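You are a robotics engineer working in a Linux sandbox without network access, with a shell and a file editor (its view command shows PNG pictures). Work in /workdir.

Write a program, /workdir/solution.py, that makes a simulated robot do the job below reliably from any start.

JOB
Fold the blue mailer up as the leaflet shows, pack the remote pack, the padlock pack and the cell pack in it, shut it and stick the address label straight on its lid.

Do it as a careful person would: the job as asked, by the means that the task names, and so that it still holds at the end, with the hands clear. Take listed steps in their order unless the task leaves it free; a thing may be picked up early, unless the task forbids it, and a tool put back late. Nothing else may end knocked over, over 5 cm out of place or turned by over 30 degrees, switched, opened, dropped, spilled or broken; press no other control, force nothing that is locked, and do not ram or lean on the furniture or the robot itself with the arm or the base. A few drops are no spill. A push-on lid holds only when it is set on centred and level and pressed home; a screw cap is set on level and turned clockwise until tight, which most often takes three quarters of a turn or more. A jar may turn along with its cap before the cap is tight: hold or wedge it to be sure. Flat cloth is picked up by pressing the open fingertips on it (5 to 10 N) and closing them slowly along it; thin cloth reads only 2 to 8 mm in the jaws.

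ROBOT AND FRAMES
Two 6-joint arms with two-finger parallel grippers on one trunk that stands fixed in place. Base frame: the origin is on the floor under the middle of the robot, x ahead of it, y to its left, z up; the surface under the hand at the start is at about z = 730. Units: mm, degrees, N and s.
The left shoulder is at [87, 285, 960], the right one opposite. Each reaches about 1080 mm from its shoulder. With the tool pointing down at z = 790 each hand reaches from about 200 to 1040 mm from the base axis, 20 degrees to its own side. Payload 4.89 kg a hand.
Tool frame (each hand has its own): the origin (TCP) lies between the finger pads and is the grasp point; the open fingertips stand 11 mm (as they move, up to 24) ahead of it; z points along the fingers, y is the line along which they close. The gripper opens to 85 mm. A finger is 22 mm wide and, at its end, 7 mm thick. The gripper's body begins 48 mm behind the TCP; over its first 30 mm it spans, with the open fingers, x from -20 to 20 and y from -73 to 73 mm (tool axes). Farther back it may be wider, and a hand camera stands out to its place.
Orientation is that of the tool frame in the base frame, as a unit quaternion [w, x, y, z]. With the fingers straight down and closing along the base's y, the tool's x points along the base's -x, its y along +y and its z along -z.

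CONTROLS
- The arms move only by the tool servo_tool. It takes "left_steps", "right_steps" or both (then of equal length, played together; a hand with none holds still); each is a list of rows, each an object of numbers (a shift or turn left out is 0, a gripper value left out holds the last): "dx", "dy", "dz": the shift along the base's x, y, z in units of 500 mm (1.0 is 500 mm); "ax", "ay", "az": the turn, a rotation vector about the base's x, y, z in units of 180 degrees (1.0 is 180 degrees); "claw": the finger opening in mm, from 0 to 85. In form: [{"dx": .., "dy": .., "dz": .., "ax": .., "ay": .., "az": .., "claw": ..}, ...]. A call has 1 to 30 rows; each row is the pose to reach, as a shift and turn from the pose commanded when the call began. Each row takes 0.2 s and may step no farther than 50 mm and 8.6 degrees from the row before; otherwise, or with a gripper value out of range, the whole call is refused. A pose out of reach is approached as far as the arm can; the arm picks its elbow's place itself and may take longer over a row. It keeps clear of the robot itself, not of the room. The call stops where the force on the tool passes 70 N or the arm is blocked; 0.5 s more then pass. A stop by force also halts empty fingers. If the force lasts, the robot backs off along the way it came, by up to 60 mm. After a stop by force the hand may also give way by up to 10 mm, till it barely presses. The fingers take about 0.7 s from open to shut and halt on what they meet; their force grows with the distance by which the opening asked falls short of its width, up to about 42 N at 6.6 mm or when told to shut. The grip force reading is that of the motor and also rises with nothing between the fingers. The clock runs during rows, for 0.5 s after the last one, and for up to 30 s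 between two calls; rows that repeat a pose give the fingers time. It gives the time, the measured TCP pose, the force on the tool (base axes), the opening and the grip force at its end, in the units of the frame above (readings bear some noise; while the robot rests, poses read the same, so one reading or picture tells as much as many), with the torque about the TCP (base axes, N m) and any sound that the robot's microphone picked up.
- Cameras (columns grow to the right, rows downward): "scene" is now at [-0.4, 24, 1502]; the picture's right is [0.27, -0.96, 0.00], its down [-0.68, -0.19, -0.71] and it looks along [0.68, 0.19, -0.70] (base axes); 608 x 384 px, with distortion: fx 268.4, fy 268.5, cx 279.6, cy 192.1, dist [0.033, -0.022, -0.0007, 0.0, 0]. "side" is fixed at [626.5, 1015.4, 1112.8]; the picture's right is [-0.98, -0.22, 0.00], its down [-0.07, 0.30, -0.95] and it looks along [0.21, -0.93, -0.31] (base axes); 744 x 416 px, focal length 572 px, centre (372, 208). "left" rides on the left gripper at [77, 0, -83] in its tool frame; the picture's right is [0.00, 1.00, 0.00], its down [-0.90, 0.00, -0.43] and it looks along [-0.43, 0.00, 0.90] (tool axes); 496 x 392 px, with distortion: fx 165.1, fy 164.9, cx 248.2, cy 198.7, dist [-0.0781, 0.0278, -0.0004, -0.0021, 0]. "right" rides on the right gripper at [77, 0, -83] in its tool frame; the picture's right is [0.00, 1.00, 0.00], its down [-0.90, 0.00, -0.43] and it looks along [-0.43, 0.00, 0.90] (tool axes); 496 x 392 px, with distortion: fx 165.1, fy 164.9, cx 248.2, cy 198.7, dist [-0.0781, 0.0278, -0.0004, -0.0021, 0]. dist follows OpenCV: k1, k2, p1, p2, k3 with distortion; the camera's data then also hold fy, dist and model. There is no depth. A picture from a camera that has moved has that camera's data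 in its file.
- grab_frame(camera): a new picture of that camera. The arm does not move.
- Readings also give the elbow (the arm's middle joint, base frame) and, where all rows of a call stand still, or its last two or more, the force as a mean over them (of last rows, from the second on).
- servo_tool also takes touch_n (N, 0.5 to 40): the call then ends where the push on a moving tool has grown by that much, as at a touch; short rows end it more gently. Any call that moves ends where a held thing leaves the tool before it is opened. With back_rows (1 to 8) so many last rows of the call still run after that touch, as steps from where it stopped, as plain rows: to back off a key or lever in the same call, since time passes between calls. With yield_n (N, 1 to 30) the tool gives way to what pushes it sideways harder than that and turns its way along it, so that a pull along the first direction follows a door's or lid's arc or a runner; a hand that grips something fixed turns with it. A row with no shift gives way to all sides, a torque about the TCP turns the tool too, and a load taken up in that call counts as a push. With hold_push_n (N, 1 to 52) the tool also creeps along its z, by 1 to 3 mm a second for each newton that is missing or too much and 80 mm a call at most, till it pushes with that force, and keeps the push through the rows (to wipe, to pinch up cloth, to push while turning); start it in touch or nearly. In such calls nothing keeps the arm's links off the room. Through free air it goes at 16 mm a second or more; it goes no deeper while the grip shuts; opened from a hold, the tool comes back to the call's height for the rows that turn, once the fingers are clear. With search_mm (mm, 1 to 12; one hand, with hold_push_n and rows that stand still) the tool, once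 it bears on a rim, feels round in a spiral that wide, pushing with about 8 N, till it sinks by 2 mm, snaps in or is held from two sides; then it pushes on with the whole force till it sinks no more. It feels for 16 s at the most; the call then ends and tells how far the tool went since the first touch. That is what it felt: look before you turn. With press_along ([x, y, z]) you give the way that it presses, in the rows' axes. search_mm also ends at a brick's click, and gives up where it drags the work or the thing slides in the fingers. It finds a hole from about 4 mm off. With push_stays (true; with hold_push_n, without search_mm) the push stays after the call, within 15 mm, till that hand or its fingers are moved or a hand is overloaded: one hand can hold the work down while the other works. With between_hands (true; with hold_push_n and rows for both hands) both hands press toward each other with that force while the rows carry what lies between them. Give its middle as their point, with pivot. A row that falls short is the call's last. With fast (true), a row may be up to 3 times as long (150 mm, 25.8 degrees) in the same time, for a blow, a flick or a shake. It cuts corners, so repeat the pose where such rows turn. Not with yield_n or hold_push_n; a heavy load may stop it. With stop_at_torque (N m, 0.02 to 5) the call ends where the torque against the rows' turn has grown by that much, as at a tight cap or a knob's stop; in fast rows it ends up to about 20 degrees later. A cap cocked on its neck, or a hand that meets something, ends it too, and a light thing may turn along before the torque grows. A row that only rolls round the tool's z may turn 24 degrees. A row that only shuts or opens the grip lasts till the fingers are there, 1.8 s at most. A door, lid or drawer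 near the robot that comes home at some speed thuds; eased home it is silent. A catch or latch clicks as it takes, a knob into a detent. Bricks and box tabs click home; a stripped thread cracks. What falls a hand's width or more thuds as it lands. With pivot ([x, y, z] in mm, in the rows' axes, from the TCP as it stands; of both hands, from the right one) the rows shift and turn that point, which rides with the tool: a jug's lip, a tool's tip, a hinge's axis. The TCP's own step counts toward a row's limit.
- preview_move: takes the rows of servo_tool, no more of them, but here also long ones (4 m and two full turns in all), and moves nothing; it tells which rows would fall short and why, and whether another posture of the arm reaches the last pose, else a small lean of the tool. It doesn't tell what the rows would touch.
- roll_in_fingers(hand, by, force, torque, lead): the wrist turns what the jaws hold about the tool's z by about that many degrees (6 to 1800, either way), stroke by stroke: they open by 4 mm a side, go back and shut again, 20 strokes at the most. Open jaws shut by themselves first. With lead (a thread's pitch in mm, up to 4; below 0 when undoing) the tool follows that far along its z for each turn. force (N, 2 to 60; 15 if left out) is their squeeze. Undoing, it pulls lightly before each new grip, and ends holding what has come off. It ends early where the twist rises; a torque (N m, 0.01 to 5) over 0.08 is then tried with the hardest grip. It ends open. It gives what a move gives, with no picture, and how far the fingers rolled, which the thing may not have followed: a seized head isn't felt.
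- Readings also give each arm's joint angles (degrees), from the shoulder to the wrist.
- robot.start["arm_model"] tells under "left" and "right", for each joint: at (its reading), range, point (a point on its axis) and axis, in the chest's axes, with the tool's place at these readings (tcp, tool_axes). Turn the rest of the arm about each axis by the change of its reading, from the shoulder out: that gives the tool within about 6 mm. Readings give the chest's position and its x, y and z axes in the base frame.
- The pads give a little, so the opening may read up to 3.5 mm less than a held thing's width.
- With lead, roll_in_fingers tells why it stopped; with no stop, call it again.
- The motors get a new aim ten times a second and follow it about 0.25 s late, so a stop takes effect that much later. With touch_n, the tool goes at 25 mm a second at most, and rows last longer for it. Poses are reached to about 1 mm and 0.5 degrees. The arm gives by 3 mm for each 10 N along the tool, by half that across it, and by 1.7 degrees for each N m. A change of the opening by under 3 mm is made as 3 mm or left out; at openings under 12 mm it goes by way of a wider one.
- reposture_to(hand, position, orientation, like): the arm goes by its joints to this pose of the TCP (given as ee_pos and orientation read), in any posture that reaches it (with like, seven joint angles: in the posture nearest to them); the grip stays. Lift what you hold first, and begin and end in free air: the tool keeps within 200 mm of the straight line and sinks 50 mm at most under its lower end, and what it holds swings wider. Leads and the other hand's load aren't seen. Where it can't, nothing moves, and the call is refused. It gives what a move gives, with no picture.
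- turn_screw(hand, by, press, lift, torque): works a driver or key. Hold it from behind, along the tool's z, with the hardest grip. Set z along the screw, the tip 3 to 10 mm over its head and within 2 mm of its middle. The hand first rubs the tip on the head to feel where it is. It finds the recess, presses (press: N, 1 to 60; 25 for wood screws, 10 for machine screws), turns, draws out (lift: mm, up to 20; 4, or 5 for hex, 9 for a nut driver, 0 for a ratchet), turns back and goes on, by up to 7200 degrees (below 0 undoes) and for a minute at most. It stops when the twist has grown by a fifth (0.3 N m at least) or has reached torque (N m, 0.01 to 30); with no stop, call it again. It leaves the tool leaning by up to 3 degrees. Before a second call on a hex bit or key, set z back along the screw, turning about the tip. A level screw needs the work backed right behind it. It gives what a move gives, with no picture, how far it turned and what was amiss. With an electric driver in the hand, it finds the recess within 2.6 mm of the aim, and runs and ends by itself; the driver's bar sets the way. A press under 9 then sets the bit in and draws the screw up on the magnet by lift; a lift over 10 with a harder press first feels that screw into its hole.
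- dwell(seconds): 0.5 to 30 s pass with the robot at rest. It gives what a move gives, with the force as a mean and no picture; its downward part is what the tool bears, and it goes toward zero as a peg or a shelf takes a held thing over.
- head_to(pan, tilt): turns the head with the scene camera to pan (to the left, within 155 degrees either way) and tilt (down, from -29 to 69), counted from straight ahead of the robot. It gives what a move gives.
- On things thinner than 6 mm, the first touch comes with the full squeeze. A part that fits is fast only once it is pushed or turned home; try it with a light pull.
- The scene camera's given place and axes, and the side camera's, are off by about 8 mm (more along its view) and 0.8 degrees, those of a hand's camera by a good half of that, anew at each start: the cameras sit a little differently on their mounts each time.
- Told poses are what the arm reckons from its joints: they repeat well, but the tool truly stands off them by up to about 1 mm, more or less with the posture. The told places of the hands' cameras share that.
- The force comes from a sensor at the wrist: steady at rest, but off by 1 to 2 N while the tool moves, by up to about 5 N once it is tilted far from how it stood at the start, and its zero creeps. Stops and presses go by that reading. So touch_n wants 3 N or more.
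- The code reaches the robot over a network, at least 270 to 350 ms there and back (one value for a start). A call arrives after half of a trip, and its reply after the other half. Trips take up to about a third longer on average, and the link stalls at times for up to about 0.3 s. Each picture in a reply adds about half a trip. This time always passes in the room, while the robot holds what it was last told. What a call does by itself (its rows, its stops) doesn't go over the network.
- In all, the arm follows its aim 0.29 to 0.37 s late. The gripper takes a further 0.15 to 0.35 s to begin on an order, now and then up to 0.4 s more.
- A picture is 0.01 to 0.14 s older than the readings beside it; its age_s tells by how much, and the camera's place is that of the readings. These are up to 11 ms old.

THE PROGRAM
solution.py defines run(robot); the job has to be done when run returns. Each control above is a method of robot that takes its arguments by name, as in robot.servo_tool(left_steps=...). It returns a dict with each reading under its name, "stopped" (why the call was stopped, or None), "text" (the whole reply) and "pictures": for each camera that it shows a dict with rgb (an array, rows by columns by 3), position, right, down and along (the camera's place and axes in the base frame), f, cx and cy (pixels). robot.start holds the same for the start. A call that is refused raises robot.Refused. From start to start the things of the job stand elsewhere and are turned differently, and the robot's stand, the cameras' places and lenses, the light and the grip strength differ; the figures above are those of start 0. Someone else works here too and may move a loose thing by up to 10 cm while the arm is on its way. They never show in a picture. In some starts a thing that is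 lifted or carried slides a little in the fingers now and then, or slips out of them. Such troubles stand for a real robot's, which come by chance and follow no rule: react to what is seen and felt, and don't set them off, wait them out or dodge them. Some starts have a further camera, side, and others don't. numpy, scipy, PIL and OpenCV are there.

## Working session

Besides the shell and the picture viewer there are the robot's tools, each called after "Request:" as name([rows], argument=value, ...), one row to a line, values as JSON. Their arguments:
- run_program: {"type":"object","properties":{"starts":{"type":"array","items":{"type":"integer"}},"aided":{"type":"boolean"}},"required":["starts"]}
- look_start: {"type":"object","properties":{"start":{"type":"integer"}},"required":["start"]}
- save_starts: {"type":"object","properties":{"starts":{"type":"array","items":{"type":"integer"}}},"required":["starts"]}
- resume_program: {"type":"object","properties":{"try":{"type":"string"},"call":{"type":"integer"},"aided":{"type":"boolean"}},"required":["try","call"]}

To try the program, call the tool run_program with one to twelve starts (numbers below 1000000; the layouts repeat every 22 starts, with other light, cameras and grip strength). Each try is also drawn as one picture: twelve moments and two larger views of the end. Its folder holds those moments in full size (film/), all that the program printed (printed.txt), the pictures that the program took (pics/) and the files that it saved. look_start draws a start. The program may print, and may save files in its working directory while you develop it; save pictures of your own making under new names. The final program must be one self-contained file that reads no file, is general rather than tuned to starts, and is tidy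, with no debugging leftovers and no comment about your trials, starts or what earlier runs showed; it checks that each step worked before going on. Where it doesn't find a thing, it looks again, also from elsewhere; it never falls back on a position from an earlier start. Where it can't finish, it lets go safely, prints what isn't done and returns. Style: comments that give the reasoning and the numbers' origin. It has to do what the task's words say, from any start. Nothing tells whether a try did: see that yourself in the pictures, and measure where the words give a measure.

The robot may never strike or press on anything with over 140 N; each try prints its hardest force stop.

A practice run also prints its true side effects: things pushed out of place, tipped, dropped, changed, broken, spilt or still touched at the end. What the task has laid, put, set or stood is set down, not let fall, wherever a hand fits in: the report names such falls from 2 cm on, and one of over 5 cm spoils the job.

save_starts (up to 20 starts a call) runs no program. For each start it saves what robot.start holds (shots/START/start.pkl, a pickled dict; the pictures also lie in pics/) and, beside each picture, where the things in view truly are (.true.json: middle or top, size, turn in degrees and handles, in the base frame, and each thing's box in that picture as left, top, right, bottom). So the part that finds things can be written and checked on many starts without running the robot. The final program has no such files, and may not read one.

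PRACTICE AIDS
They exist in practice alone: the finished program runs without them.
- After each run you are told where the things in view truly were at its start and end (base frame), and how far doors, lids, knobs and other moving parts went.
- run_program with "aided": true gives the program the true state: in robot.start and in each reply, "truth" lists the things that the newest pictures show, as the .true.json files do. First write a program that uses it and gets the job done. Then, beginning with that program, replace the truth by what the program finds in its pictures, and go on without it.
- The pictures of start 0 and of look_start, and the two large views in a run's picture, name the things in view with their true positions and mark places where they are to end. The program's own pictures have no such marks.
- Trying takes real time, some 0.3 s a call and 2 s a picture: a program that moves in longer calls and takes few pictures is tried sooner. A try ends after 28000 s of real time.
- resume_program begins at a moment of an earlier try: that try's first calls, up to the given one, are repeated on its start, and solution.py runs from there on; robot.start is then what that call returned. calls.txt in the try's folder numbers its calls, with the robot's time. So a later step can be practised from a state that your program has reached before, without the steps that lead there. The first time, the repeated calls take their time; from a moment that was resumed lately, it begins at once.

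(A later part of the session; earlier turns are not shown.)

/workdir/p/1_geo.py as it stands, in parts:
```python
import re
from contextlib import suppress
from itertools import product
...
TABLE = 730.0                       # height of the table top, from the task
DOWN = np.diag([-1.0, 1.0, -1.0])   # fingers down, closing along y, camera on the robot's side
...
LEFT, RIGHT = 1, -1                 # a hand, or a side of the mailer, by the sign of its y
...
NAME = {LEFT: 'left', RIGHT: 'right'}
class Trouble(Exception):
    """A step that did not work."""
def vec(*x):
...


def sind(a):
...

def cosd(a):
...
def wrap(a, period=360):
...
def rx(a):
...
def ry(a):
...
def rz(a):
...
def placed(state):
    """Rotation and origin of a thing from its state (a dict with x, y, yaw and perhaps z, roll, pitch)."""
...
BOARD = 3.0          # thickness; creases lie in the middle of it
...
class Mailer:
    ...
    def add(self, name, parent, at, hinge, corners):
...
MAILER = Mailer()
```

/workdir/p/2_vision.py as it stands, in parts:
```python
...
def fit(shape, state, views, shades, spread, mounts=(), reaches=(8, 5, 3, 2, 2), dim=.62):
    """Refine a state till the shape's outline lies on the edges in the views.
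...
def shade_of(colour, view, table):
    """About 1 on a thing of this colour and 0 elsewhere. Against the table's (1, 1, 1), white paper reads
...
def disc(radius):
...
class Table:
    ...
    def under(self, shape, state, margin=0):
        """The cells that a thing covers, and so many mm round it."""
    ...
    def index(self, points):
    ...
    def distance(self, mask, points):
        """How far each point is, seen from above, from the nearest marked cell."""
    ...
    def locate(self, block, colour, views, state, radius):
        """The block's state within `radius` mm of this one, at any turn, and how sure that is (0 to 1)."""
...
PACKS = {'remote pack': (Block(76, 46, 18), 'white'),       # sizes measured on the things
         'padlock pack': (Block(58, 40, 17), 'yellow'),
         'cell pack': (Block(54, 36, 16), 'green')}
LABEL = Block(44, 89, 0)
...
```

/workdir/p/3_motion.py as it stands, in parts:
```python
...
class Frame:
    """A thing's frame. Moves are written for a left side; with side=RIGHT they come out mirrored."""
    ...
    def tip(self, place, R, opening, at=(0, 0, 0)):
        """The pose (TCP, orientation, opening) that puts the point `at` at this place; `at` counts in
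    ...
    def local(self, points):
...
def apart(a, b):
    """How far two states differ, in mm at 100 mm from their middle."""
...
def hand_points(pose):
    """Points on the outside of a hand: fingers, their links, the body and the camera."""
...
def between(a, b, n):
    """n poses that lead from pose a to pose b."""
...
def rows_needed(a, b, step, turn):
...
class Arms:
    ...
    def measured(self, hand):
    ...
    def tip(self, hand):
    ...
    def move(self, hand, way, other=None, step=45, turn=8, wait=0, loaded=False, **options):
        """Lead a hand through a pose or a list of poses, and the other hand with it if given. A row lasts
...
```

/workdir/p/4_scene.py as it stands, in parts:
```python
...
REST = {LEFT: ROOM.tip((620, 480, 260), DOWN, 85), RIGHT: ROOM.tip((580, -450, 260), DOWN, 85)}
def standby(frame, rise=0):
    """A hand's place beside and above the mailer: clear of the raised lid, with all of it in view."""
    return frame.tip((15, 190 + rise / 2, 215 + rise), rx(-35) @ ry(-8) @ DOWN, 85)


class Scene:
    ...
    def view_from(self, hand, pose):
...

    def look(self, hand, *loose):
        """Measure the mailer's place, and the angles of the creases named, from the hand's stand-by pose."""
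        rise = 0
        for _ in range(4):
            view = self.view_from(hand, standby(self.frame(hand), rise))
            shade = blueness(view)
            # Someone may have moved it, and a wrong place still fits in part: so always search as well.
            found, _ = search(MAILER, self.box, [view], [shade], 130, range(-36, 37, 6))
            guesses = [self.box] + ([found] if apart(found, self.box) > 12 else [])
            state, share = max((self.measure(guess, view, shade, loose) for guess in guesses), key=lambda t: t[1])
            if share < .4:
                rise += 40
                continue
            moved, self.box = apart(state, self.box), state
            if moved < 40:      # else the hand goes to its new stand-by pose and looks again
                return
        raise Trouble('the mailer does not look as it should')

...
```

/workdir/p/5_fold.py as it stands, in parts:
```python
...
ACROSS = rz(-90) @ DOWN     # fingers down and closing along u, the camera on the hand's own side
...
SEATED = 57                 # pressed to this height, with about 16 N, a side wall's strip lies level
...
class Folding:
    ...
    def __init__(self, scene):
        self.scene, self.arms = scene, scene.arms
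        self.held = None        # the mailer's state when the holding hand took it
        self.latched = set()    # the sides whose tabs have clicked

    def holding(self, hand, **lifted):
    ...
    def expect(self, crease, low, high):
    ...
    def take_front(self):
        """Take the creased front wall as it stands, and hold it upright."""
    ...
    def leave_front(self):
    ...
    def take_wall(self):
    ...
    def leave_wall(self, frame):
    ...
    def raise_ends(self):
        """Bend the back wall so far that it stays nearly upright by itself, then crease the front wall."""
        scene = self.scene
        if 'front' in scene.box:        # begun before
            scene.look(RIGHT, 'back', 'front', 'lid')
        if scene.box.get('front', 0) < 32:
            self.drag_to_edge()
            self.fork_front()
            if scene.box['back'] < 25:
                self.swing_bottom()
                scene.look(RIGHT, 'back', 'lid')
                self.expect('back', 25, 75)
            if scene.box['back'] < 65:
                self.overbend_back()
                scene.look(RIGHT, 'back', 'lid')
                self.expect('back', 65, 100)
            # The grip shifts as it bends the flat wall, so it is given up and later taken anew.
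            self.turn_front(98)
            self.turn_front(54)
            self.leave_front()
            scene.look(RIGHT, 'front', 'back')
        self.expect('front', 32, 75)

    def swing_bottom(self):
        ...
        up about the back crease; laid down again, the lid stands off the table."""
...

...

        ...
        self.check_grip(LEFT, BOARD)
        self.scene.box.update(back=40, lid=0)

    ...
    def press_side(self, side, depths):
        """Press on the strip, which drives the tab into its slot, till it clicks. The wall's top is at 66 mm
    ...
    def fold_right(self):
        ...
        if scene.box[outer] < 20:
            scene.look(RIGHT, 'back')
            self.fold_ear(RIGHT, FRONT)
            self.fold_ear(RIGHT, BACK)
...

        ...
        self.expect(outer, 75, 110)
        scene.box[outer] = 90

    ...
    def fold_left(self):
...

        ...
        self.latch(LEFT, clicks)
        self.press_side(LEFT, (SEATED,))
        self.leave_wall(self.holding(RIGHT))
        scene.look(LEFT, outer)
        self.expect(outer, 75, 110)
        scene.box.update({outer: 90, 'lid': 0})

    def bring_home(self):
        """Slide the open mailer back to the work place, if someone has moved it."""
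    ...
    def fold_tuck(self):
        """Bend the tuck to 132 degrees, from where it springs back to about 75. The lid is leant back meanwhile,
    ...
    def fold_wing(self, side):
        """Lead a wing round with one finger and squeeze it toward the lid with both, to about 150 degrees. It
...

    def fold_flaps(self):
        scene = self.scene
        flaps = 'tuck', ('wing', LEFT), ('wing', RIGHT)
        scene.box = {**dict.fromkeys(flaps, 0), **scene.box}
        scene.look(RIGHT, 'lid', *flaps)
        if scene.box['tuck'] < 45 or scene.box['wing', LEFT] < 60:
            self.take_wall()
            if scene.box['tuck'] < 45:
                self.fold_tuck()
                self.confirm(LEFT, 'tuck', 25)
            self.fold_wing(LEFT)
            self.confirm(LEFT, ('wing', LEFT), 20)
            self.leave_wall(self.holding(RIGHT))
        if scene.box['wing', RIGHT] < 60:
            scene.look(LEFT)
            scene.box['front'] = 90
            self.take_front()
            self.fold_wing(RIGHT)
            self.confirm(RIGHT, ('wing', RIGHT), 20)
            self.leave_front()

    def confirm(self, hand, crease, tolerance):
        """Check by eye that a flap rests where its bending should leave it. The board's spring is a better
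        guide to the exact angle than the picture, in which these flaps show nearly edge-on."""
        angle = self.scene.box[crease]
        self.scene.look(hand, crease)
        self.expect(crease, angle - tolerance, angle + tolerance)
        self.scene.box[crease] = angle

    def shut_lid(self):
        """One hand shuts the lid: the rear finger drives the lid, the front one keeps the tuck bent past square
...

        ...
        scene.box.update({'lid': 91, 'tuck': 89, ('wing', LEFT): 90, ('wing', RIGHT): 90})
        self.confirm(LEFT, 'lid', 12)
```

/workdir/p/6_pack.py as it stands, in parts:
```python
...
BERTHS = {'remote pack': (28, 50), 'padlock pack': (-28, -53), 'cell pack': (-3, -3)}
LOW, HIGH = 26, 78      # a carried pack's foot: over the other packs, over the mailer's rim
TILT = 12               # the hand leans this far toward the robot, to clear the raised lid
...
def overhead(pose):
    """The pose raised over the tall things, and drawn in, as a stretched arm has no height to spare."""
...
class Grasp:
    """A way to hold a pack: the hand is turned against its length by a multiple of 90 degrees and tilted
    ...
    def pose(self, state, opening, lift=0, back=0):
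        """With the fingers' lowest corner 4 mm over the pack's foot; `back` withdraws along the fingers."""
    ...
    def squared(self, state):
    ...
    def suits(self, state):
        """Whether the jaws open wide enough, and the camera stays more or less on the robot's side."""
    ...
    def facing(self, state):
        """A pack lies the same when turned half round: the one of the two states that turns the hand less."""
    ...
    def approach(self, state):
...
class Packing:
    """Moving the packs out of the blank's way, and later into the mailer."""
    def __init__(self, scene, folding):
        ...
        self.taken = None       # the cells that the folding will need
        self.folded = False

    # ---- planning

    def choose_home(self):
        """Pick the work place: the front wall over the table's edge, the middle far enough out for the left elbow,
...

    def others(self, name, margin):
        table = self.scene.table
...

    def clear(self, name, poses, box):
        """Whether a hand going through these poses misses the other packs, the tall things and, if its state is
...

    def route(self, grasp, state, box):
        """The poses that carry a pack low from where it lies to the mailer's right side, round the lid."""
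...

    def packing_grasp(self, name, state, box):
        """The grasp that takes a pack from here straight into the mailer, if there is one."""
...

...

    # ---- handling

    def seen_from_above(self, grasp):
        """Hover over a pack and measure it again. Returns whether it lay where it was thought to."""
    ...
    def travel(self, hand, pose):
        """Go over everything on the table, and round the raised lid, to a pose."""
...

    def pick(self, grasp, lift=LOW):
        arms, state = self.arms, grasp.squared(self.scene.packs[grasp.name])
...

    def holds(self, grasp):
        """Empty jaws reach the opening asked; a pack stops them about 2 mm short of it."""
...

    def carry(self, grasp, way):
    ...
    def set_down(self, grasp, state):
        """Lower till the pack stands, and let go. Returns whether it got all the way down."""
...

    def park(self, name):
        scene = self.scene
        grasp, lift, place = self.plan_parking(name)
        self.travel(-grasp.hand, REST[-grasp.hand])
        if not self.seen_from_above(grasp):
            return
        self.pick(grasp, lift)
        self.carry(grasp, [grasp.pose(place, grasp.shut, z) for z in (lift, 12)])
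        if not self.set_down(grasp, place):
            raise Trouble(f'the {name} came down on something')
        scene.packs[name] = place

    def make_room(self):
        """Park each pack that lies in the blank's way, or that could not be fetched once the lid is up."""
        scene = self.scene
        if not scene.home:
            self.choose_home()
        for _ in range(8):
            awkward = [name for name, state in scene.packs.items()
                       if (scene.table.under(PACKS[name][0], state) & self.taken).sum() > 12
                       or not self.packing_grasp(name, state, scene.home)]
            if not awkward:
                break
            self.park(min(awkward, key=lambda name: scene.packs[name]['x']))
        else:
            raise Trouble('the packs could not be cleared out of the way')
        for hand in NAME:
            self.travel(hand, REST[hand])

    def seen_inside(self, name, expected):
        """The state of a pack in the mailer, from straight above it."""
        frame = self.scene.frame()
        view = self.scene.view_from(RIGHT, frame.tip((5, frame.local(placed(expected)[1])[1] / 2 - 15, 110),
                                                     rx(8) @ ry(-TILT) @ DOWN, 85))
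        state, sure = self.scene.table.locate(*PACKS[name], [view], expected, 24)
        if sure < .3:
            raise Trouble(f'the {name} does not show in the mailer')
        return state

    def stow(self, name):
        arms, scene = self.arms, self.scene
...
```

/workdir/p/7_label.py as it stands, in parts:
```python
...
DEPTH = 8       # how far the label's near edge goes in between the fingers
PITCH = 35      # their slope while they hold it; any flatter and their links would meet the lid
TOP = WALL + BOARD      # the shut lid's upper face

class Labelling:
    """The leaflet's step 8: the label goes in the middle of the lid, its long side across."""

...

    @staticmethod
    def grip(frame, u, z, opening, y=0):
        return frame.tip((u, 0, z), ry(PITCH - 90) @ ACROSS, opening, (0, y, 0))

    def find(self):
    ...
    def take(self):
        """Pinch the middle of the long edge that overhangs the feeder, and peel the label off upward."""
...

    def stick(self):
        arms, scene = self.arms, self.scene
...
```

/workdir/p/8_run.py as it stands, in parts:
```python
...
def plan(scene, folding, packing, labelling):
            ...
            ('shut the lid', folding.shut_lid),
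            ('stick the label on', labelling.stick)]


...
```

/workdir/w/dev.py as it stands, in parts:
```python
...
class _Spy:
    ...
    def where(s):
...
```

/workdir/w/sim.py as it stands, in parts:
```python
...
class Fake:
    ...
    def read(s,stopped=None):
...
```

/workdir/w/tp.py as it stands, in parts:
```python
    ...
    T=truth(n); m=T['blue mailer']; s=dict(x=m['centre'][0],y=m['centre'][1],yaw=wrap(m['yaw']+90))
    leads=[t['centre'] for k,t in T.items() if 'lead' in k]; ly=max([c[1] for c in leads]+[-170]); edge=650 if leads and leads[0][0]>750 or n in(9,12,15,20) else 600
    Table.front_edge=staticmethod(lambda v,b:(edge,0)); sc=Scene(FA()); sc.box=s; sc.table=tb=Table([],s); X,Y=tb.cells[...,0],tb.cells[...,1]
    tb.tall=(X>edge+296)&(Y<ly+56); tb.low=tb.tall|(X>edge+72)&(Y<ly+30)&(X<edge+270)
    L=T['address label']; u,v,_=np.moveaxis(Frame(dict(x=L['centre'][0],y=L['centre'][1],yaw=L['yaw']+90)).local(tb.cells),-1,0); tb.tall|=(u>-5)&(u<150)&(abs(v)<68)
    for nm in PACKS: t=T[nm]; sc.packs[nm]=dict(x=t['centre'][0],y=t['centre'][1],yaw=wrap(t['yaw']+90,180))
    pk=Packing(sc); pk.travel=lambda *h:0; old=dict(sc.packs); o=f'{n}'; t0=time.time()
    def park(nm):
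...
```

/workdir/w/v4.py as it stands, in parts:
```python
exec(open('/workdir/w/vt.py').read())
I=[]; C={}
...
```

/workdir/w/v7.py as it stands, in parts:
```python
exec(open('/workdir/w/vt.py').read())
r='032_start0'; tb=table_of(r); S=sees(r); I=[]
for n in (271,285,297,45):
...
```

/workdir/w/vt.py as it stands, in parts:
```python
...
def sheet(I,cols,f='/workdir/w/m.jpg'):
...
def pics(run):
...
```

View /workdir/w/m.jpg

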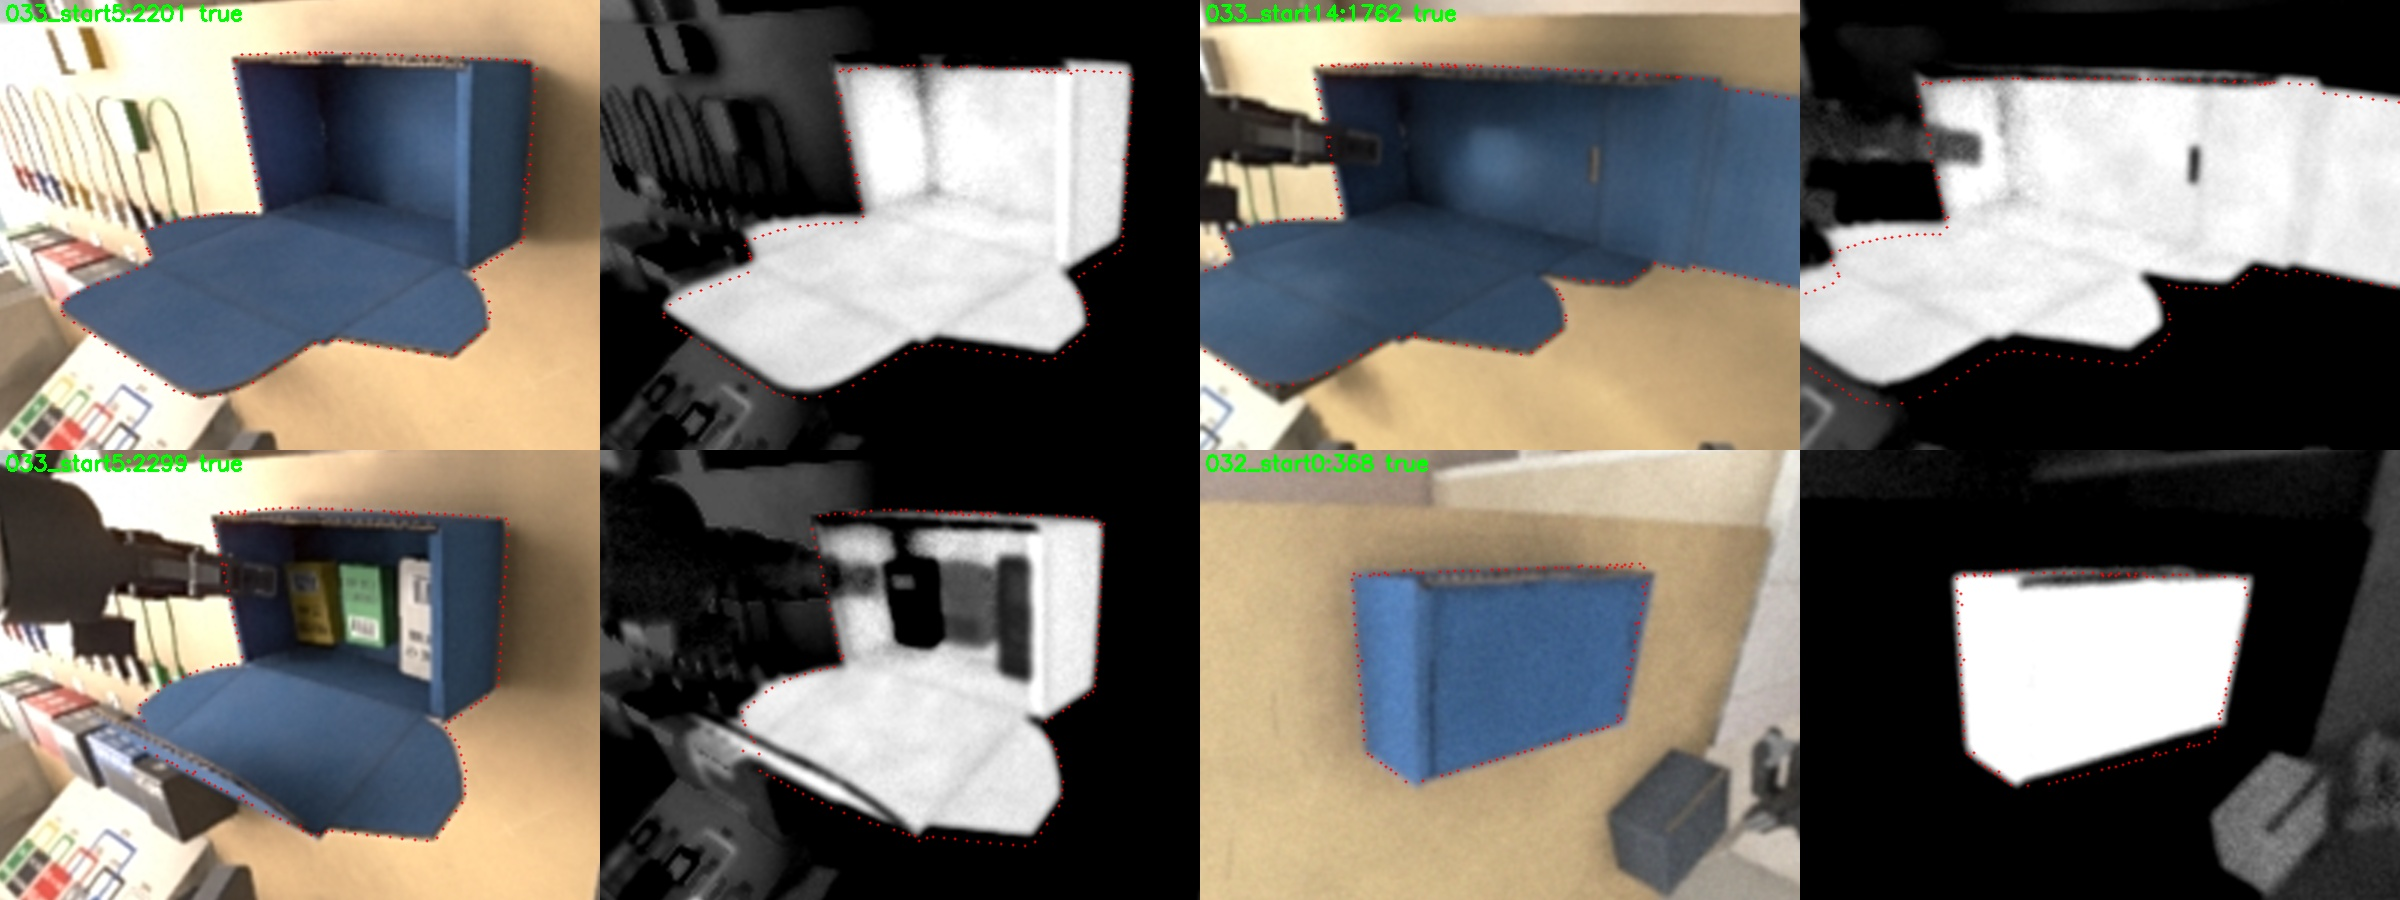

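```bash
cd /workdir; sed -n '/stick the label/,$p' runs/032_start0/log.txt | w/fl | cut -c1-150 | head -40; python - <<'E'
exec(open('/workdir/w/vt.py').read())
P=pics('032_start0'); K=[k for k in sorted(P) if k>360]; print(K)
I=[]
for k in K[1:]:
    im=cv2.imread(P[k])[20:330,48:448].copy(); cv2.putText(im,str(k),(5,20),0,.6,(0,255,0),2); I.append(im)
sheet(I[:12],4)
E
```

```text
== 11 stick the label on after call 357 t=744
#358 stick2 L(-64,261,260)w85 M(0,0,1,0,0)
#359 view_from1 L(96,231,260)w85
#361 view_from1 L(141,231,140)w85
  see#362 add 1.00 err(0.5,0.6,-0.1)
#363 take3 L(133,226,80)w30
#364 take4 L(155,238,77)w30
#365 take5 L(154,238,74)w4 FL(-2,-1,4)
#366 take6 L(155,238,130)w0 lab(165,243,120,28,35)
#367 view_from1 R(15,-190,215)w85
  look#368 0.43 err(4.9,3.5,-2.9) lid=123/91 CHEAT
#369 stick8 L(-8,0,102)w0 lab(4,-1,92,0,35)
#370 view_from1 R(10,-50,126)w85
#372 stick10 L(-8,0,87)w0 FL(2,-2,4) lab(4,-1,77,0,35)
#373 stick11 L(-12,0,76)w2 FL(1,-2,8) M(2,-1,1,0,0) lab(3,-1,72,1,17)
#374 stick15 FL(1,-2,6) R(15,-20,72)w0 FR(-3,-2,7) rem(8,55,12,-2,0)
#375 stick16 FL(1,-2,7) R(15,-20,72)w0 FR(-2,1,5)
#376 stick17 L(-8,0,79)w14 FR(-2,-1,5) lab(7,-4,82,-7,29)
#377 stick18 L(-47,0,79)w14 FL(3,-2,3) FR(-3,-2,4) lab(2,-1,65,0,4)
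#378 stick19 L(14,190,215)w85 FR(-3,0,5)
#379 stick20 R(16,-19,86)w0
#380 view_from1 R(-10,-9,131)w85
#382 stick25 R(0,1,67)w0
#383 stick26 R(0,2,64)w0 FR(-2,-2,6)
#384 stick27 R(0,-1,81)w0
#385 stick25 R(10,-30,67)w0
#386 stick26 R(11,-29,64)w0 FR(-2,-2,7)
#387 stick27 R(10,-30,81)w0
#388 stick25 R(-10,-30,68)w0
#389 stick26 R(-10,-29,63)w0 FR(-3,-2,7) pad(9,-59,11,4,0) cell(10,-4,11,-1,0)
#390 stick27 R(-9,-30,82)w0
#391 stick25 R(-9,30,68)w0
#392 stick26 R(-9,32,63)w0 FR(-3,-1,8) lab(4,0,64,0,3)
#393 stick27 R(-10,30,82)w0
#394 stick25 R(10,30,69)w0
#395 stick26 R(11,31,64)w0 FR(-2,-4,7)
#396 stick27 R(10,31,82)w0
#397 view_from1 R(-10,-9,133)w85
#399 view_from1 R(14,-189,212)w85
  look#400 0.47 err(-3.6,2.3,3.4) lid=88/92 CHEAT
[362, 368, 371, 381, 398, 400]
```

View /workdir/w/m.jpg

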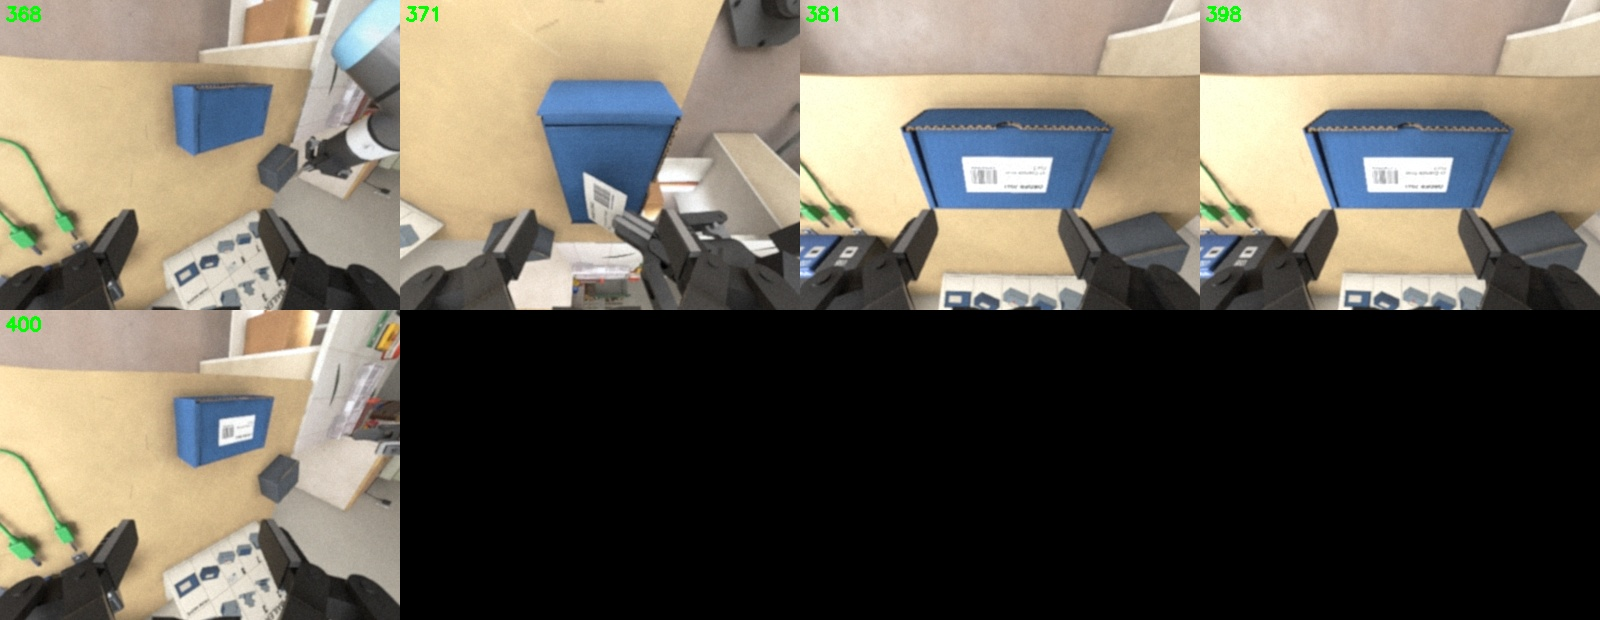

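```bash
cd /workdir
python - <<'E'
s=open('p/4_scene.py').read()
s=s.replace('''    """A hand's place beside and above the mailer: clear of the raised lid, with all of it in view."""
    return frame.tip((15, 190 + rise / 2, 215 + rise), rx(-35) @ ry(-8) @ DOWN, 85)
''','''    """A hand's place beside and above the mailer, with all of it in view. It is well in front of the front wall:
    seen edge-on, that wall's brown cut edge would pass for the outline."""
    return frame.tip((-55 - rise / 3, 185 + rise / 2, 205 + rise), rx(-35) @ ry(-20) @ DOWN, 85)


def in_front(frame, rise=0):
    """A closer view of the shut mailer, square to its front and its lid."""
    return frame.tip((-10, 10, 145 + rise), ry(-12) @ DOWN, 85)
''')
s=s.replace('''    def look(self, hand, *loose):
        """Measure the mailer's place, and the angles of the creases named, from the hand's stand-by pose."""''','''    def look(self, hand, *loose, station=standby):
        """Measure the mailer's place and the angles of the creases named. Returns the view."""''')
s=s.replace("self.view_from(hand, standby(self.frame(hand), rise))","self.view_from(hand, station(self.frame(hand), rise))")
s=s.replace("if apart(found, self.box) > 12 else","if apart(found, self.box) > 6 else")
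s=s.replace('''            if moved < 40:      # else the hand goes to its new stand-by pose and looks again
                return
''','''            if moved < 40:      # else the hand goes to its new station and looks again
                return view
''')
open('p/4_scene.py','w').write(s)

s=open('p/5_fold.py').read()
s=s.replace("""                scene.look(RIGHT, 'back', 'lid')
                self.expect('back', 25, 75)""","""                scene.look(RIGHT, 'back')
                self.expect('back', 25, 75)""")
s=s.replace("""                scene.look(RIGHT, 'back', 'lid')
                self.expect('back', 65, 100)""","""                scene.look(RIGHT, 'back')
                self.expect('back', 70, 100)""")
s=s.replace("scene.look(RIGHT, 'back', 'front', 'lid')","scene.look(RIGHT, 'back', 'front')")
s=s.replace("if scene.box['back'] < 65:","if scene.box['back'] < 70:")
s=s.replace("self.scene.box.update(back=40, lid=0)","self.scene.box['back'] = 40")
s=s.replace("scene.box.update({outer: 90, 'lid': 0})","scene.box[outer] = 90")
s=s.replace("        self.press_side(LEFT, (SEATED,))\n","        self.press_side(LEFT, (SEATED + 2,))\n")
a=s.index("    def fold_flaps(self):"); b=s.index("    def shut_lid(self):")
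s=s[:a]+'''    def fold_flaps(self):
        scene = self.scene
        if not {'tuck', ('wing', LEFT)} <= self.done:
            scene.look(RIGHT)
            self.take_wall()
            if 'tuck' not in self.done:
                self.fold_tuck()
                self.confirm(LEFT, 'tuck', 50)
            self.fold_wing(LEFT)
            self.confirm(LEFT, ('wing', LEFT), 35)
            self.leave_wall(self.holding(RIGHT))
        scene.look(LEFT)
        scene.box['front'] = 90
        self.take_front()
        self.fold_wing(RIGHT)
        self.confirm(RIGHT, ('wing', RIGHT), 35)
        self.leave_front()

    def confirm(self, hand, crease, least):
        """Check by eye that a flap has stayed bent. Once it shows against the blue lid the picture tells no
        more, so the board's known spring gives its exact angle."""
        angle = self.scene.box[crease]
        self.scene.look(hand, crease)
        self.expect(crease, least, 120)
        self.scene.box[crease] = angle
        self.done.add(crease)

'''+s[b:]
s=s.replace("self.confirm(LEFT, 'lid', 12)","self.confirm(LEFT, 'lid', 80)")
s=s.replace("        self.latched = set()    # the sides whose tabs have clicked\n","        self.done = set()       # the sides whose tabs have clicked, and the flaps that stay bent\n").replace("self.latched","self.done")
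open('p/5_fold.py','w').write(s)

s=open('p/6_pack.py').read()
s=s.replace("        self.folded = False\n","""        self.folded = False
        self.bumped = set()     # (pack, turn of the hand) for the grasps that met something
        self.begun = set()      # the packs that have been over the mailer
""")
a=s.index("    def others(self"); b=s.index("    def route(self")
s=s[:a]+'''    def others(self, name, margin=0):
        table = self.scene.table
        return np.any([table.under(PACKS[other][0], state, margin) for other, state in self.scene.packs.items()
                       if other != name] + [np.zeros_like(table.tall)], axis=0)

    def gaps(self, name, poses, box):
        """How near each point of a hand that goes through these poses comes to the tall things (80 mm at most),
        the other packs and, if its state is given, the folded mailer with its raised lid. The packs' places are
        known three times as well as the rest, so a millimetre from them counts as three."""
        table = self.scene.table
        poses = poses[:1] + [pose for a, b in zip(poses, poses[1:]) for pose in between(a, b, rows_needed(a, b, 15, 8))]
        points = np.vstack([hand_points(pose) for pose in poses])
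        height = points[:, 2] - TABLE
        gaps = [np.maximum(table.distance(table.tall, points), height - 80),
                3 * np.maximum(table.distance(self.others(name), points), height - 18)]
        if box:
            u, v, w = Frame(box).local(points).T
            gaps += [np.max([abs(u) - 55, abs(v) - 97, w - 67], axis=0),
                     np.max([abs(u - 56) - 12, abs(v) - 140, w - 225], axis=0)]
        return np.min(gaps, axis=0)

'''+s[b:]
a=s.index("    def packing_grasp(self"); b=s.index("    # ---- handling")
s=s[:a]+'''    def packing_grasp(self, name, state, box, margin):
        """The grasp that takes a pack from here straight into the mailer, if there is one."""
        for turn in sorted((0, 180), key=lambda turn: abs(wrap(state['yaw'] + turn))):
            grasp = Grasp(name, RIGHT, turn, TILT)
            if (grasp.suits(state) and (name, turn) not in self.bumped
                    and self.gaps(name, grasp.approach(state) + self.route(grasp, state, box), box).min() > margin
                    and self.arms.reaches(RIGHT, grasp.approach(state))):
                return grasp
        return None

    def any_grasps(self, name, state):
        """The grasps that can be made here, the roomiest and plainest first. A steeper tilt reaches farther.
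        Once the lid is up, it is in the way of the left forearm."""
        options = []
        for tilt, turn, skew, hand in product((TILT, 25, 35, 44), (0, 180, 90, -90), (0, -20, 20),
                                              (RIGHT,) if self.folded else (RIGHT, LEFT)):
            grasp = Grasp(name, hand, turn, tilt, skew)
            if grasp.suits(state) and (name, turn) not in self.bumped:
                way = grasp.approach(grasp.squared(state))
                want = np.maximum(18 - self.gaps(name, way, self.folded and self.scene.box), 0)
                cost = want.max() + 5 * want.mean() + tilt / 8 + abs(skew) / 8 + 4 * (hand == LEFT) + (turn % 180 > 0)
                options.append((cost, grasp, way))
        for _, grasp, way in sorted(options, key=lambda option: option[0]):
            if self.arms.reaches(grasp.hand, [overhead(way[0])] + way):
                yield grasp

    def free_places(self, name, blocked, cost):
        """Up to eight states, the cheapest first, in which the pack would lie off the blocked cells with room for
        the fingers. It may overhang the table's edge by 10 mm; to lie on a lead costs dearly."""
        table, (length, width, _) = self.scene.table, PACKS[name][0].size
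        blocked = blocked | table.tall | self.others(name, 8)
        leads = cv2.morphologyEx(np.uint8(table.low), cv2.MORPH_CLOSE, disc(30 / table.CELL))
        leads[:4] = 0       # that is the edge itself

        def costs(along_u, along_v):
            kernel = int(along_v / table.CELL) | 1, int(along_u / table.CELL) | 1
            on_blocked, on_leads = (cv2.boxFilter(np.float32(m), -1, kernel, normalize=False) for m in (blocked, leads))
            return np.where((on_blocked > .5) | (table.u[:, None] < along_u / 2 - 10), np.inf, cost + 15 * on_leads)
        field, places = np.array([costs(length, width + 28), costs(width + 28, length) + 20]), []
        while len(places) < 8 and np.isfinite(field.min()):
            k, i, j = np.unravel_index(np.argmin(field), field.shape)
            places.append((field[k, i, j], table.frame.state(table.u[i], table.v[j], 90 * k)))
            field[k, max(i - 15, 0):i + 16, max(j - 15, 0):j + 16] = np.inf
        return places

    def plan_parking(self, name):
        """A grasp, a carrying height and a place from which the pack can go straight into the mailer: mostly at
        the table's edge, which is bare. The left hand doesn't reach that far, and only brings the pack nearer."""
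        scene, table, state = self.scene, self.scene.table, self.scene.packs[name]
        box = self.folded and scene.box

        def from_place(x, y):
            return np.linalg.norm(table.cells[..., :2] - (x, y), axis=2)
        places = self.free_places(name, self.taken, table.u[:, None] + .3 * from_place(state['x'], state['y']))
        places = {RIGHT: [(cost, place) for cost, place in places
                          if self.packing_grasp(name, place, box or scene.home, 8)],
                  LEFT: self.free_places(name, table.under(MAILER, scene.box, 4), from_place(table.edge + 150, 0))}
        for grasp in self.any_grasps(name, state):
            for _, place in places[grasp.hand]:
                place = grasp.facing(place)
                for lift in (LOW, HIGH + 10):
                    way = [grasp.pose(s, grasp.shut, lift) for s in (grasp.squared(state), place)]
                    # Where the pack lies now, the grasp is as roomy as can be had; so only the rest is judged.
                    onward = between(*way, 6) + grasp.approach(place)[::-1]
                    if self.gaps(name, onward, box).min() > 3:
                        if self.arms.reaches(grasp.hand, way + grasp.approach(place)):
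                            return grasp, lift, place
                        break
        raise Trouble(f'there is no way to move the {name} aside')

'''+s[b:]
a=s.index("    def pick(self"); b=s.index("    def holds(self")
s=s[:a]+'''    @contextmanager
    def picked(self, grasp, lift, refuge):
        """Take a pack up. If the work with it goes wrong, it is set down at the refuge and not let fall."""
        arms, name, state = self.arms, grasp.name, grasp.squared(self.scene.packs[grasp.name])
        first, *way = grasp.approach(state)
        arms.move(grasp.hand, first, wait=1)
        if arms.move(grasp.hand, way, step=5, touch_n=6):
            self.bumped.add((name, grasp.turn))
            raise Trouble(f'the fingers came down on something beside the {name}')
        self.bumped.clear()
        arms.move(grasp.hand, grasp.pose(state, grasp.shut), wait=3)
        try:
            self.carry(grasp, [grasp.pose(state, grasp.shut, lift)])
            yield
        except Trouble:
            if self.holds(grasp):
                (x, y, _), R = arms.measured(grasp.hand)
                above = grasp.pose(refuge, grasp.shut, HIGH)
                self.carry(grasp, [(vec(x, y, above[0][2]), R, grasp.shut), above, grasp.pose(refuge, grasp.shut, 12)])
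                self.set_down(grasp, refuge)
                self.scene.packs[name] = refuge
            raise

'''+s[b:]
a=s.index("    def park(self")
s=s[:a]+'''    def park(self, name):
        scene = self.scene
        grasp, lift, place = self.plan_parking(name)
        self.travel(-grasp.hand, REST[-grasp.hand])
        if not self.seen_from_above(grasp):
            return
        with self.picked(grasp, lift, grasp.squared(scene.packs[name])):
            self.carry(grasp, [grasp.pose(place, grasp.shut, z) for z in (lift, 12)])
            if not self.set_down(grasp, place):
                raise Trouble(f'the {name} came down on something')
        scene.packs[name] = place
        self.travel(grasp.hand, REST[grasp.hand])

    def make_room(self):
        """Park each pack that lies in the blank's way, or that could not be fetched once the lid is up."""
        scene = self.scene
        if not scene.home:
            self.choose_home()
        for _ in range(10):
            awkward = [name for name, state in scene.packs.items()
                       if (scene.table.under(PACKS[name][0], state) & self.taken).sum() > 12
                       or not self.packing_grasp(name, state, scene.home, 6)]
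            if not awkward:
                break
            self.park(min(awkward, key=lambda name: scene.packs[name]['x']))
        else:
            raise Trouble('the packs could not be cleared out of the way')
        for hand in NAME:
            self.travel(hand, REST[hand])

    def seen_inside(self, name, v, radius=24):
        """Where across the mailer a pack lies in it, looked for near v; None if it doesn't show there."""
        frame = self.scene.frame()
        view = self.scene.view_from(RIGHT, frame.tip((5, v / 2 - 15, 110), rx(8) @ ry(-TILT) @ DOWN, 85))
        state, sure = self.scene.table.locate(*PACKS[name], [view], {**frame.state(5, v), 'z': BOARD}, radius)
        u, v, _ = frame.local(placed(state)[1])
        return (u, v) if sure > .3 and abs(u) < 35 and abs(v) < 72 else None

    def put_in(self, name):
        arms, scene = self.arms, self.scene
        for _ in range(5):
            grasp = self.packing_grasp(name, scene.packs[name], scene.box, 2)
            if not grasp:
                self.park(name)
            elif self.seen_from_above(grasp):
                break
        else:
            raise Trouble(f'the {name} could not be taken')
        with self.picked(grasp, LOW, grasp.facing(scene.frame().state(5, -185))):
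            self.carry(grasp, self.route(grasp, scene.packs[name], scene.box)[1:])
            scene.look(LEFT)
            gate, berth = ({**grasp.facing(scene.frame().state(5, v)), 'z': BOARD} for v in (-165, BERTHS[name][0]))
            self.begun.add(name)
            self.carry(grasp, [grasp.pose(s, grasp.shut, HIGH - BOARD) for s in (gate, berth)])
            if not self.set_down(grasp, berth):
                raise Trouble(f'the {name} caught on the way into the mailer')
        arms.move(RIGHT, grasp.pose(berth, grasp.width + 7, 80))

    def push_across(self, name, u, v):
        """Push a pack on to its berth with the shut fingers."""
        arms, frame, goal = self.arms, self.scene.frame(), BERTHS[name][1]
        way = np.sign(goal - v)
        reach = way * (PACKS[name][0].size[1] / 2 + 7)

        def finger(v, z):
            return frame.tip((np.clip(u, -5, 8), v, z), ry(-TILT) @ DOWN, 0)
        start = v - reach - 7 * way
        if abs(start) > 45:     # the fingers' links would meet the wall
            return
        arms.move(RIGHT, [finger(start, 90), finger(start, 40)], wait=3)
        arms.move(RIGHT, finger(start, 10), step=10)
        arms.move(RIGHT, finger(goal - reach, 10), step=5, wait=1)
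        arms.move(RIGHT, [finger(goal - 1.3 * reach, 10), finger(goal - 1.3 * reach, 90)])

    def stow(self, name):
        scene, (first, last) = self.scene, BERTHS[name]
        self.folded = True
        self.folding.bring_home()
        outside = scene.frame().tip((5, -170, 130), ry(-TILT) @ DOWN, 85)
        place = None
        if name in self.begun:      # it may have slipped out over the mailer
            self.arms.move(RIGHT, outside)
            place = self.seen_inside(name, 0, 75)
            self.arms.move(RIGHT, outside)
        if not place:
            self.put_in(name)
            place = self.seen_inside(name, first)
        if place and last != first and abs(place[1] - last) > 4:
            self.push_across(name, *place)
            place = self.seen_inside(name, last, 50)
        if not place:
            raise Trouble(f'the {name} does not show in the mailer')
        del scene.packs[name]
        self.arms.move(RIGHT, outside)
'''
open('p/6_pack.py','w').write(s)
s=open('p/1_geo.py').read()
s=s.replace("from contextlib import suppress","from contextlib import contextmanager, suppress")
open('p/1_geo.py','w').write(s)

s=open('p/7_label.py').read()
s=s.replace('''class Labelling:
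''','''class Sloping:
    """The label in the hand, in a sloping plane through this point; its state counts within that plane."""

    def __init__(self, R, p):
        self.R, self.p = R, p

    def faces(self, state):
        return [(face, self.R @ R, self.p + self.R @ (p - (0, 0, TABLE))) for face, R, p in LABEL.faces(state)]


class Labelling:
''')
s=s.replace("        self.scene, self.arms = scene, scene.arms\n","        self.scene, self.arms = scene, scene.arms\n        self.begun = False\n")
s=s.replace('''    def grip(frame, u, z, opening, y=0):
        return frame.tip((u, 0, z), ry(PITCH - 90) @ ACROSS, opening, (0, y, 0))
''','''    def grip(frame, u, z, opening=0):
        return frame.tip((u, 0, z), ry(PITCH - 90) @ ACROSS, opening)
''')
a=s.index("    def stick(self):")
s=s[:a]+'''    def hold_over(self, frame, u, z):
        """Hold the label over the lid and measure with the right camera how it sits in the fingers. Returns the
        function that gives the hand's poses, corrected for that."""
        scene, slope = self.scene, frame.R @ ry(PITCH)

        def middle(u, z):
            return frame.p + frame.R @ (u, 0, z) + slope[:, 0] * (LABEL.size[0] / 2 - DEPTH)
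        self.arms.move(LEFT, [self.grip(frame, u, z + 30), self.grip(frame, u, z)], step=20, wait=1, loaded=True)
        shape = Sloping(slope, middle(u, z))
        for back in (0, 25):
            view = scene.view_from(RIGHT, scene.frame(RIGHT).tip((55 + back, -10, TOP + 90), rx(-20) @ ACROSS, 85))
            shade = shade_of('white', view, scene.table)
            shade = cv2.morphologyEx(shade, cv2.MORPH_CLOSE, disc(7))       # fills in the print
            seat, share = max((fit(shape, dict(x=0, y=y, yaw=yaw), [view], [shade], dict(x=10, y=15, yaw=15),
                                   reaches=(12, 8, 5, 3, 2, 2), dim=0) for y in (0, -12, 12) for yaw in (0, -15, 15)),
                              key=lambda t: t[1])
            if share > .45:
                break
        else:
            raise Trouble('the label does not show in the left hand')
        undo = slope @ rz(-seat['yaw']) @ slope.T

        def corrected(u, z, opening=0):
            p, R, _ = self.grip(frame, u, z, opening)
            return middle(u, z) + undo @ (p - middle(u, z) - slope @ (seat['x'], seat['y'], 0)), undo @ R, opening
        return corrected

    def on_lid(self):
        """How the label lies on the lid (u, v, turn), or None if it isn't there."""
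        scene = self.scene
        view = scene.look(RIGHT, station=in_front)
        frame = scene.frame()
        state, sure = scene.table.locate(LABEL, 'white', [view], {**frame.state(0, 0), 'z': TOP}, 40)
        return (*frame.local(placed(state)[1])[:2], wrap(state['yaw'] - scene.box['yaw'], 180)) if sure > .5 else None

    def lay(self):
        """Set the label's far edge on the lid, pin it there with the right hand, and draw the left hand's lower
        finger out from under it; the glue clings to that finger."""
        arms, scene = self.arms, self.scene
        arms.move(LEFT, REST[LEFT])
        if self.begun and self.on_lid():
            return
        self.take()
        self.begun = True
        scene.look(RIGHT, station=in_front)
        arms.move(RIGHT, standby(scene.frame(RIGHT)))
        frame, free = scene.frame(), LABEL.size[0] - DEPTH
        # The fingers' ends when the far edge touches; the lid's middle is 2 mm behind the bottom's.
        u, z = 2 + LABEL.size[0] / 2 - free * cosd(PITCH), TOP + free * sind(PITCH)
        grip = self.hold_over(frame, u, z + 15)

        def pin(v, z):
            return frame.tip((18, v, TOP + z), rx(25) @ ry(10) @ rz(90) @ DOWN, 0, (-11, 0, 0))
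        arms.move(RIGHT, pin(-70, 70))
        arms.move(LEFT, grip(u, z + 15), wait=1, loaded=True)
        arms.move(LEFT, grip(u, z), step=5, wait=1, loaded=True)
        # Going lower swings the label down about its far edge, and leaves room for the lower finger to open.
        u, z = u - 3, TOP + 12
        arms.move(LEFT, grip(u, z), step=3, wait=1)
        arms.move(RIGHT, [pin(-10, 25), pin(-10, 6)], wait=2)
        arms.move(RIGHT, pin(-10, 6), wait=5, hold_push_n=4, push_stays=True)
        arms.move(LEFT, grip(u, z, 13), wait=4)
        arms.move(LEFT, [grip(u - back, z, 13) for back in (8, 16, 40)], step=4)
        arms.move(LEFT, [grip(u - 46, z + 50, 13), standby(frame)])
        arms.move(RIGHT, pin(-10, 40))
        if not self.on_lid():
            raise Trouble('the label does not lie on the lid')

    def press(self):
        """Dab the label down in its middle and toward its corners, with a press that the lid bears."""
        arms, lying = self.arms, self.on_lid()
        if not lying:
            raise Trouble('the label does not lie on the lid')
        frame = Frame(self.scene.frame().state(*lying))
        for u, v in ((0, 0), (10, -32), (-10, -32), (-10, 32), (10, 32)):
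            def dab(z):
                return frame.tip((u, v, TOP + z), ry(-5) @ rx(10) @ DOWN, 0)
            arms.move(RIGHT, [dab(20), dab(5)], wait=1)
            arms.move(RIGHT, dab(5), wait=6, hold_push_n=7)
            arms.move(RIGHT, dab(20))
        u, v, turn = self.on_lid() or lying
        print(f'The label lies {np.hypot(u - 2, v):.0f} mm from the middle of the lid, turned by {turn:.0f} degrees.')
'''
open('p/7_label.py','w').write(s)
s=open('p/8_run.py').read()
s=s.replace("            ('stick the label on', labelling.stick)]","            ('lay the label on the lid', labelling.lay),\n            ('press the label down', labelling.press)]")
open('p/8_run.py','w').write(s)
E
w/build; sed -n 1,200p w/tp.py | head -3 >/dev/null; python - <<'E'
s=open('/workdir/w/tp.py').read()
s=s.replace("pk=Packing(sc);","pk=Packing(sc,None);").replace("tb.tall=(X>edge+296)&(Y<ly+56)","tb.tall=(X>edge+290)&(Y<ly+60)")
s=s.replace("ly=max([c[1] for c in leads]+[-170])","ly=max([c[1] for c in leads]+[-170])")
open('/workdir/w/tp.py','w').write(s)
E
python w/tp.py
```

```text
0 |rem r 0/12/0 h26 28,-141 |pad r 0/12/0 h26 20,-53 |cel r 0/35/0 h88 18,-207 y0 215 42 1.0s
1 |rem r 0/12/0 h26 28,-141 |pad r -90/25/0 h26 20,-209 |cel r 0/44/0 h88 18,-271 y0 215 53 1.1s
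2 |cel r 0/12/0 h26 18,-51 |rem r 0/12/0 h26 28,-141 |pad r 90/12/0 h26 20,-209 y0 215 39 0.9s
3 |rem r 0/12/0 h26 28,-142 |cel r 0/12/0 h26 18,-70 |pad l -90/44/0 h26 202,-34 |pad r 0/12/0 h26 20,-208 y0 215 57 1.4s
4 |rem r 0/12/0 h26 28,-142 |pad r 0/12/0 h26 20,-208 |cel l -90/25/0 h26 150,0 |cel r 0/12/0 h26 18,-270 y0 215 75 1.3s
5 |rem r 0/12/0 h26 28,-141 |pad r 0/12/0 h26 20,-53 |cel r 90/12/0 h26 18,-205 y0 215 40 1.0s
6 |rem r 0/12/0 h26 28,-142 |pad r 0/12/0 h26 20,-54 |cel r 90/25/0 h26 18,-208 y0 215 43 1.1s
7 |rem r 0/12/0 h26 28,-141 |pad r 0/12/0 h26 20,-53 |cel r 90/25/0 h26 18,-207 y0 215 42 1.0s
8 |rem r 0/12/0 h26 28,-141 |cel r 0/12/0 h26 18,-77 y0 215 28 0.6s
9 |rem r 0/12/0 h26 28,-142 |pad r 90/12/0 h26 20,-208 |cel l 0/44/-20 h26 152,-20 |cel r 0/12/0 h26 18,-270 y0 215 69 1.6s
10 |rem r 0/12/0 h26 28,-142 |pad r -90/25/0 h26 20,-54 |cel l -90/44/0 h26 150,0 |cel r 0/12/0 h26 18,-208 y0 215 66 1.5s
11 |rem r 0/12/0 h26 28,-141 |pad r 0/12/0 h26 20,-53 |cel r 90/25/0 h26 18,-205 y0 215 43 1.0s
12 |rem r 0/12/0 h26 28,-142 |pad r 0/12/0 h26 20,-210 |cel l 0/25/0 h26 150,-32 |cel r 0/12/0 h26 18,-272 y0 215 71 1.3s
13 |cel r 0/12/0 h26 18,-70 |pad r 0/12/0 h26 20,-132 |rem l -90/35/0 h26 150,-38 |rem r 0/12/0 h26 28,-198 y0 215 56 1.1s
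14 |rem r 0/12/0 h26 28,-142 |cel r 90/25/0 h26 18,-52 |pad r 90/12/0 h26 20,-208 y0 215 50 0.9s
15 |rem r 0/12/0 h26 28,-142 |cel r 90/25/0 h26 18,-206 |pad l 0/25/0 h26 150,-22 |pad r 0/12/0 h26 20,-268 y0 215 77 1.3s
16 |rem r 0/12/0 h26 28,-141 |pad r 0/12/0 h26 20,-207 |cel l -90/25/0 h26 150,-1 |cel r 0/12/0 h26 18,-269 y0 215 67 1.3s
17 |rem r 0/12/0 h26 28,-142 |pad r -90/25/0 h26 20,-210 |cel l -90/35/0 h26 150,0 |cel r 0/12/0 h26 18,-272 y0 215 72 1.3s
18 |pad r 0/12/0 h26 20,-53 |rem r 0/12/0 h26 28,-141 |cel r 90/35/0 h26 18,-205 y0 215 47 1.0s
19 |pad r 0/12/0 h26 20,-162 |rem r 0/12/0 h26 28,-228 |cel l -90/35/0 h26 226,-2 |cel r 0/12/0 h26 18,-52 y0 215 61 1.3s
20 |rem r 0/12/0 h26 28,-142 |pad r 90/12/0 h26 20,-210 |cel l 0/35/0 h26 150,-12 |cel r 0/12/0 h26 18,-272 y0 215 66 1.3s
21 |cel r 0/12/0 h26 18,-138 |rem r 0/25/0 h26 28,-202 |pad l 0/35/0 h26 150,0 |pad r 0/12/0 h26 20,-270 y0 215 69 1.3s
```

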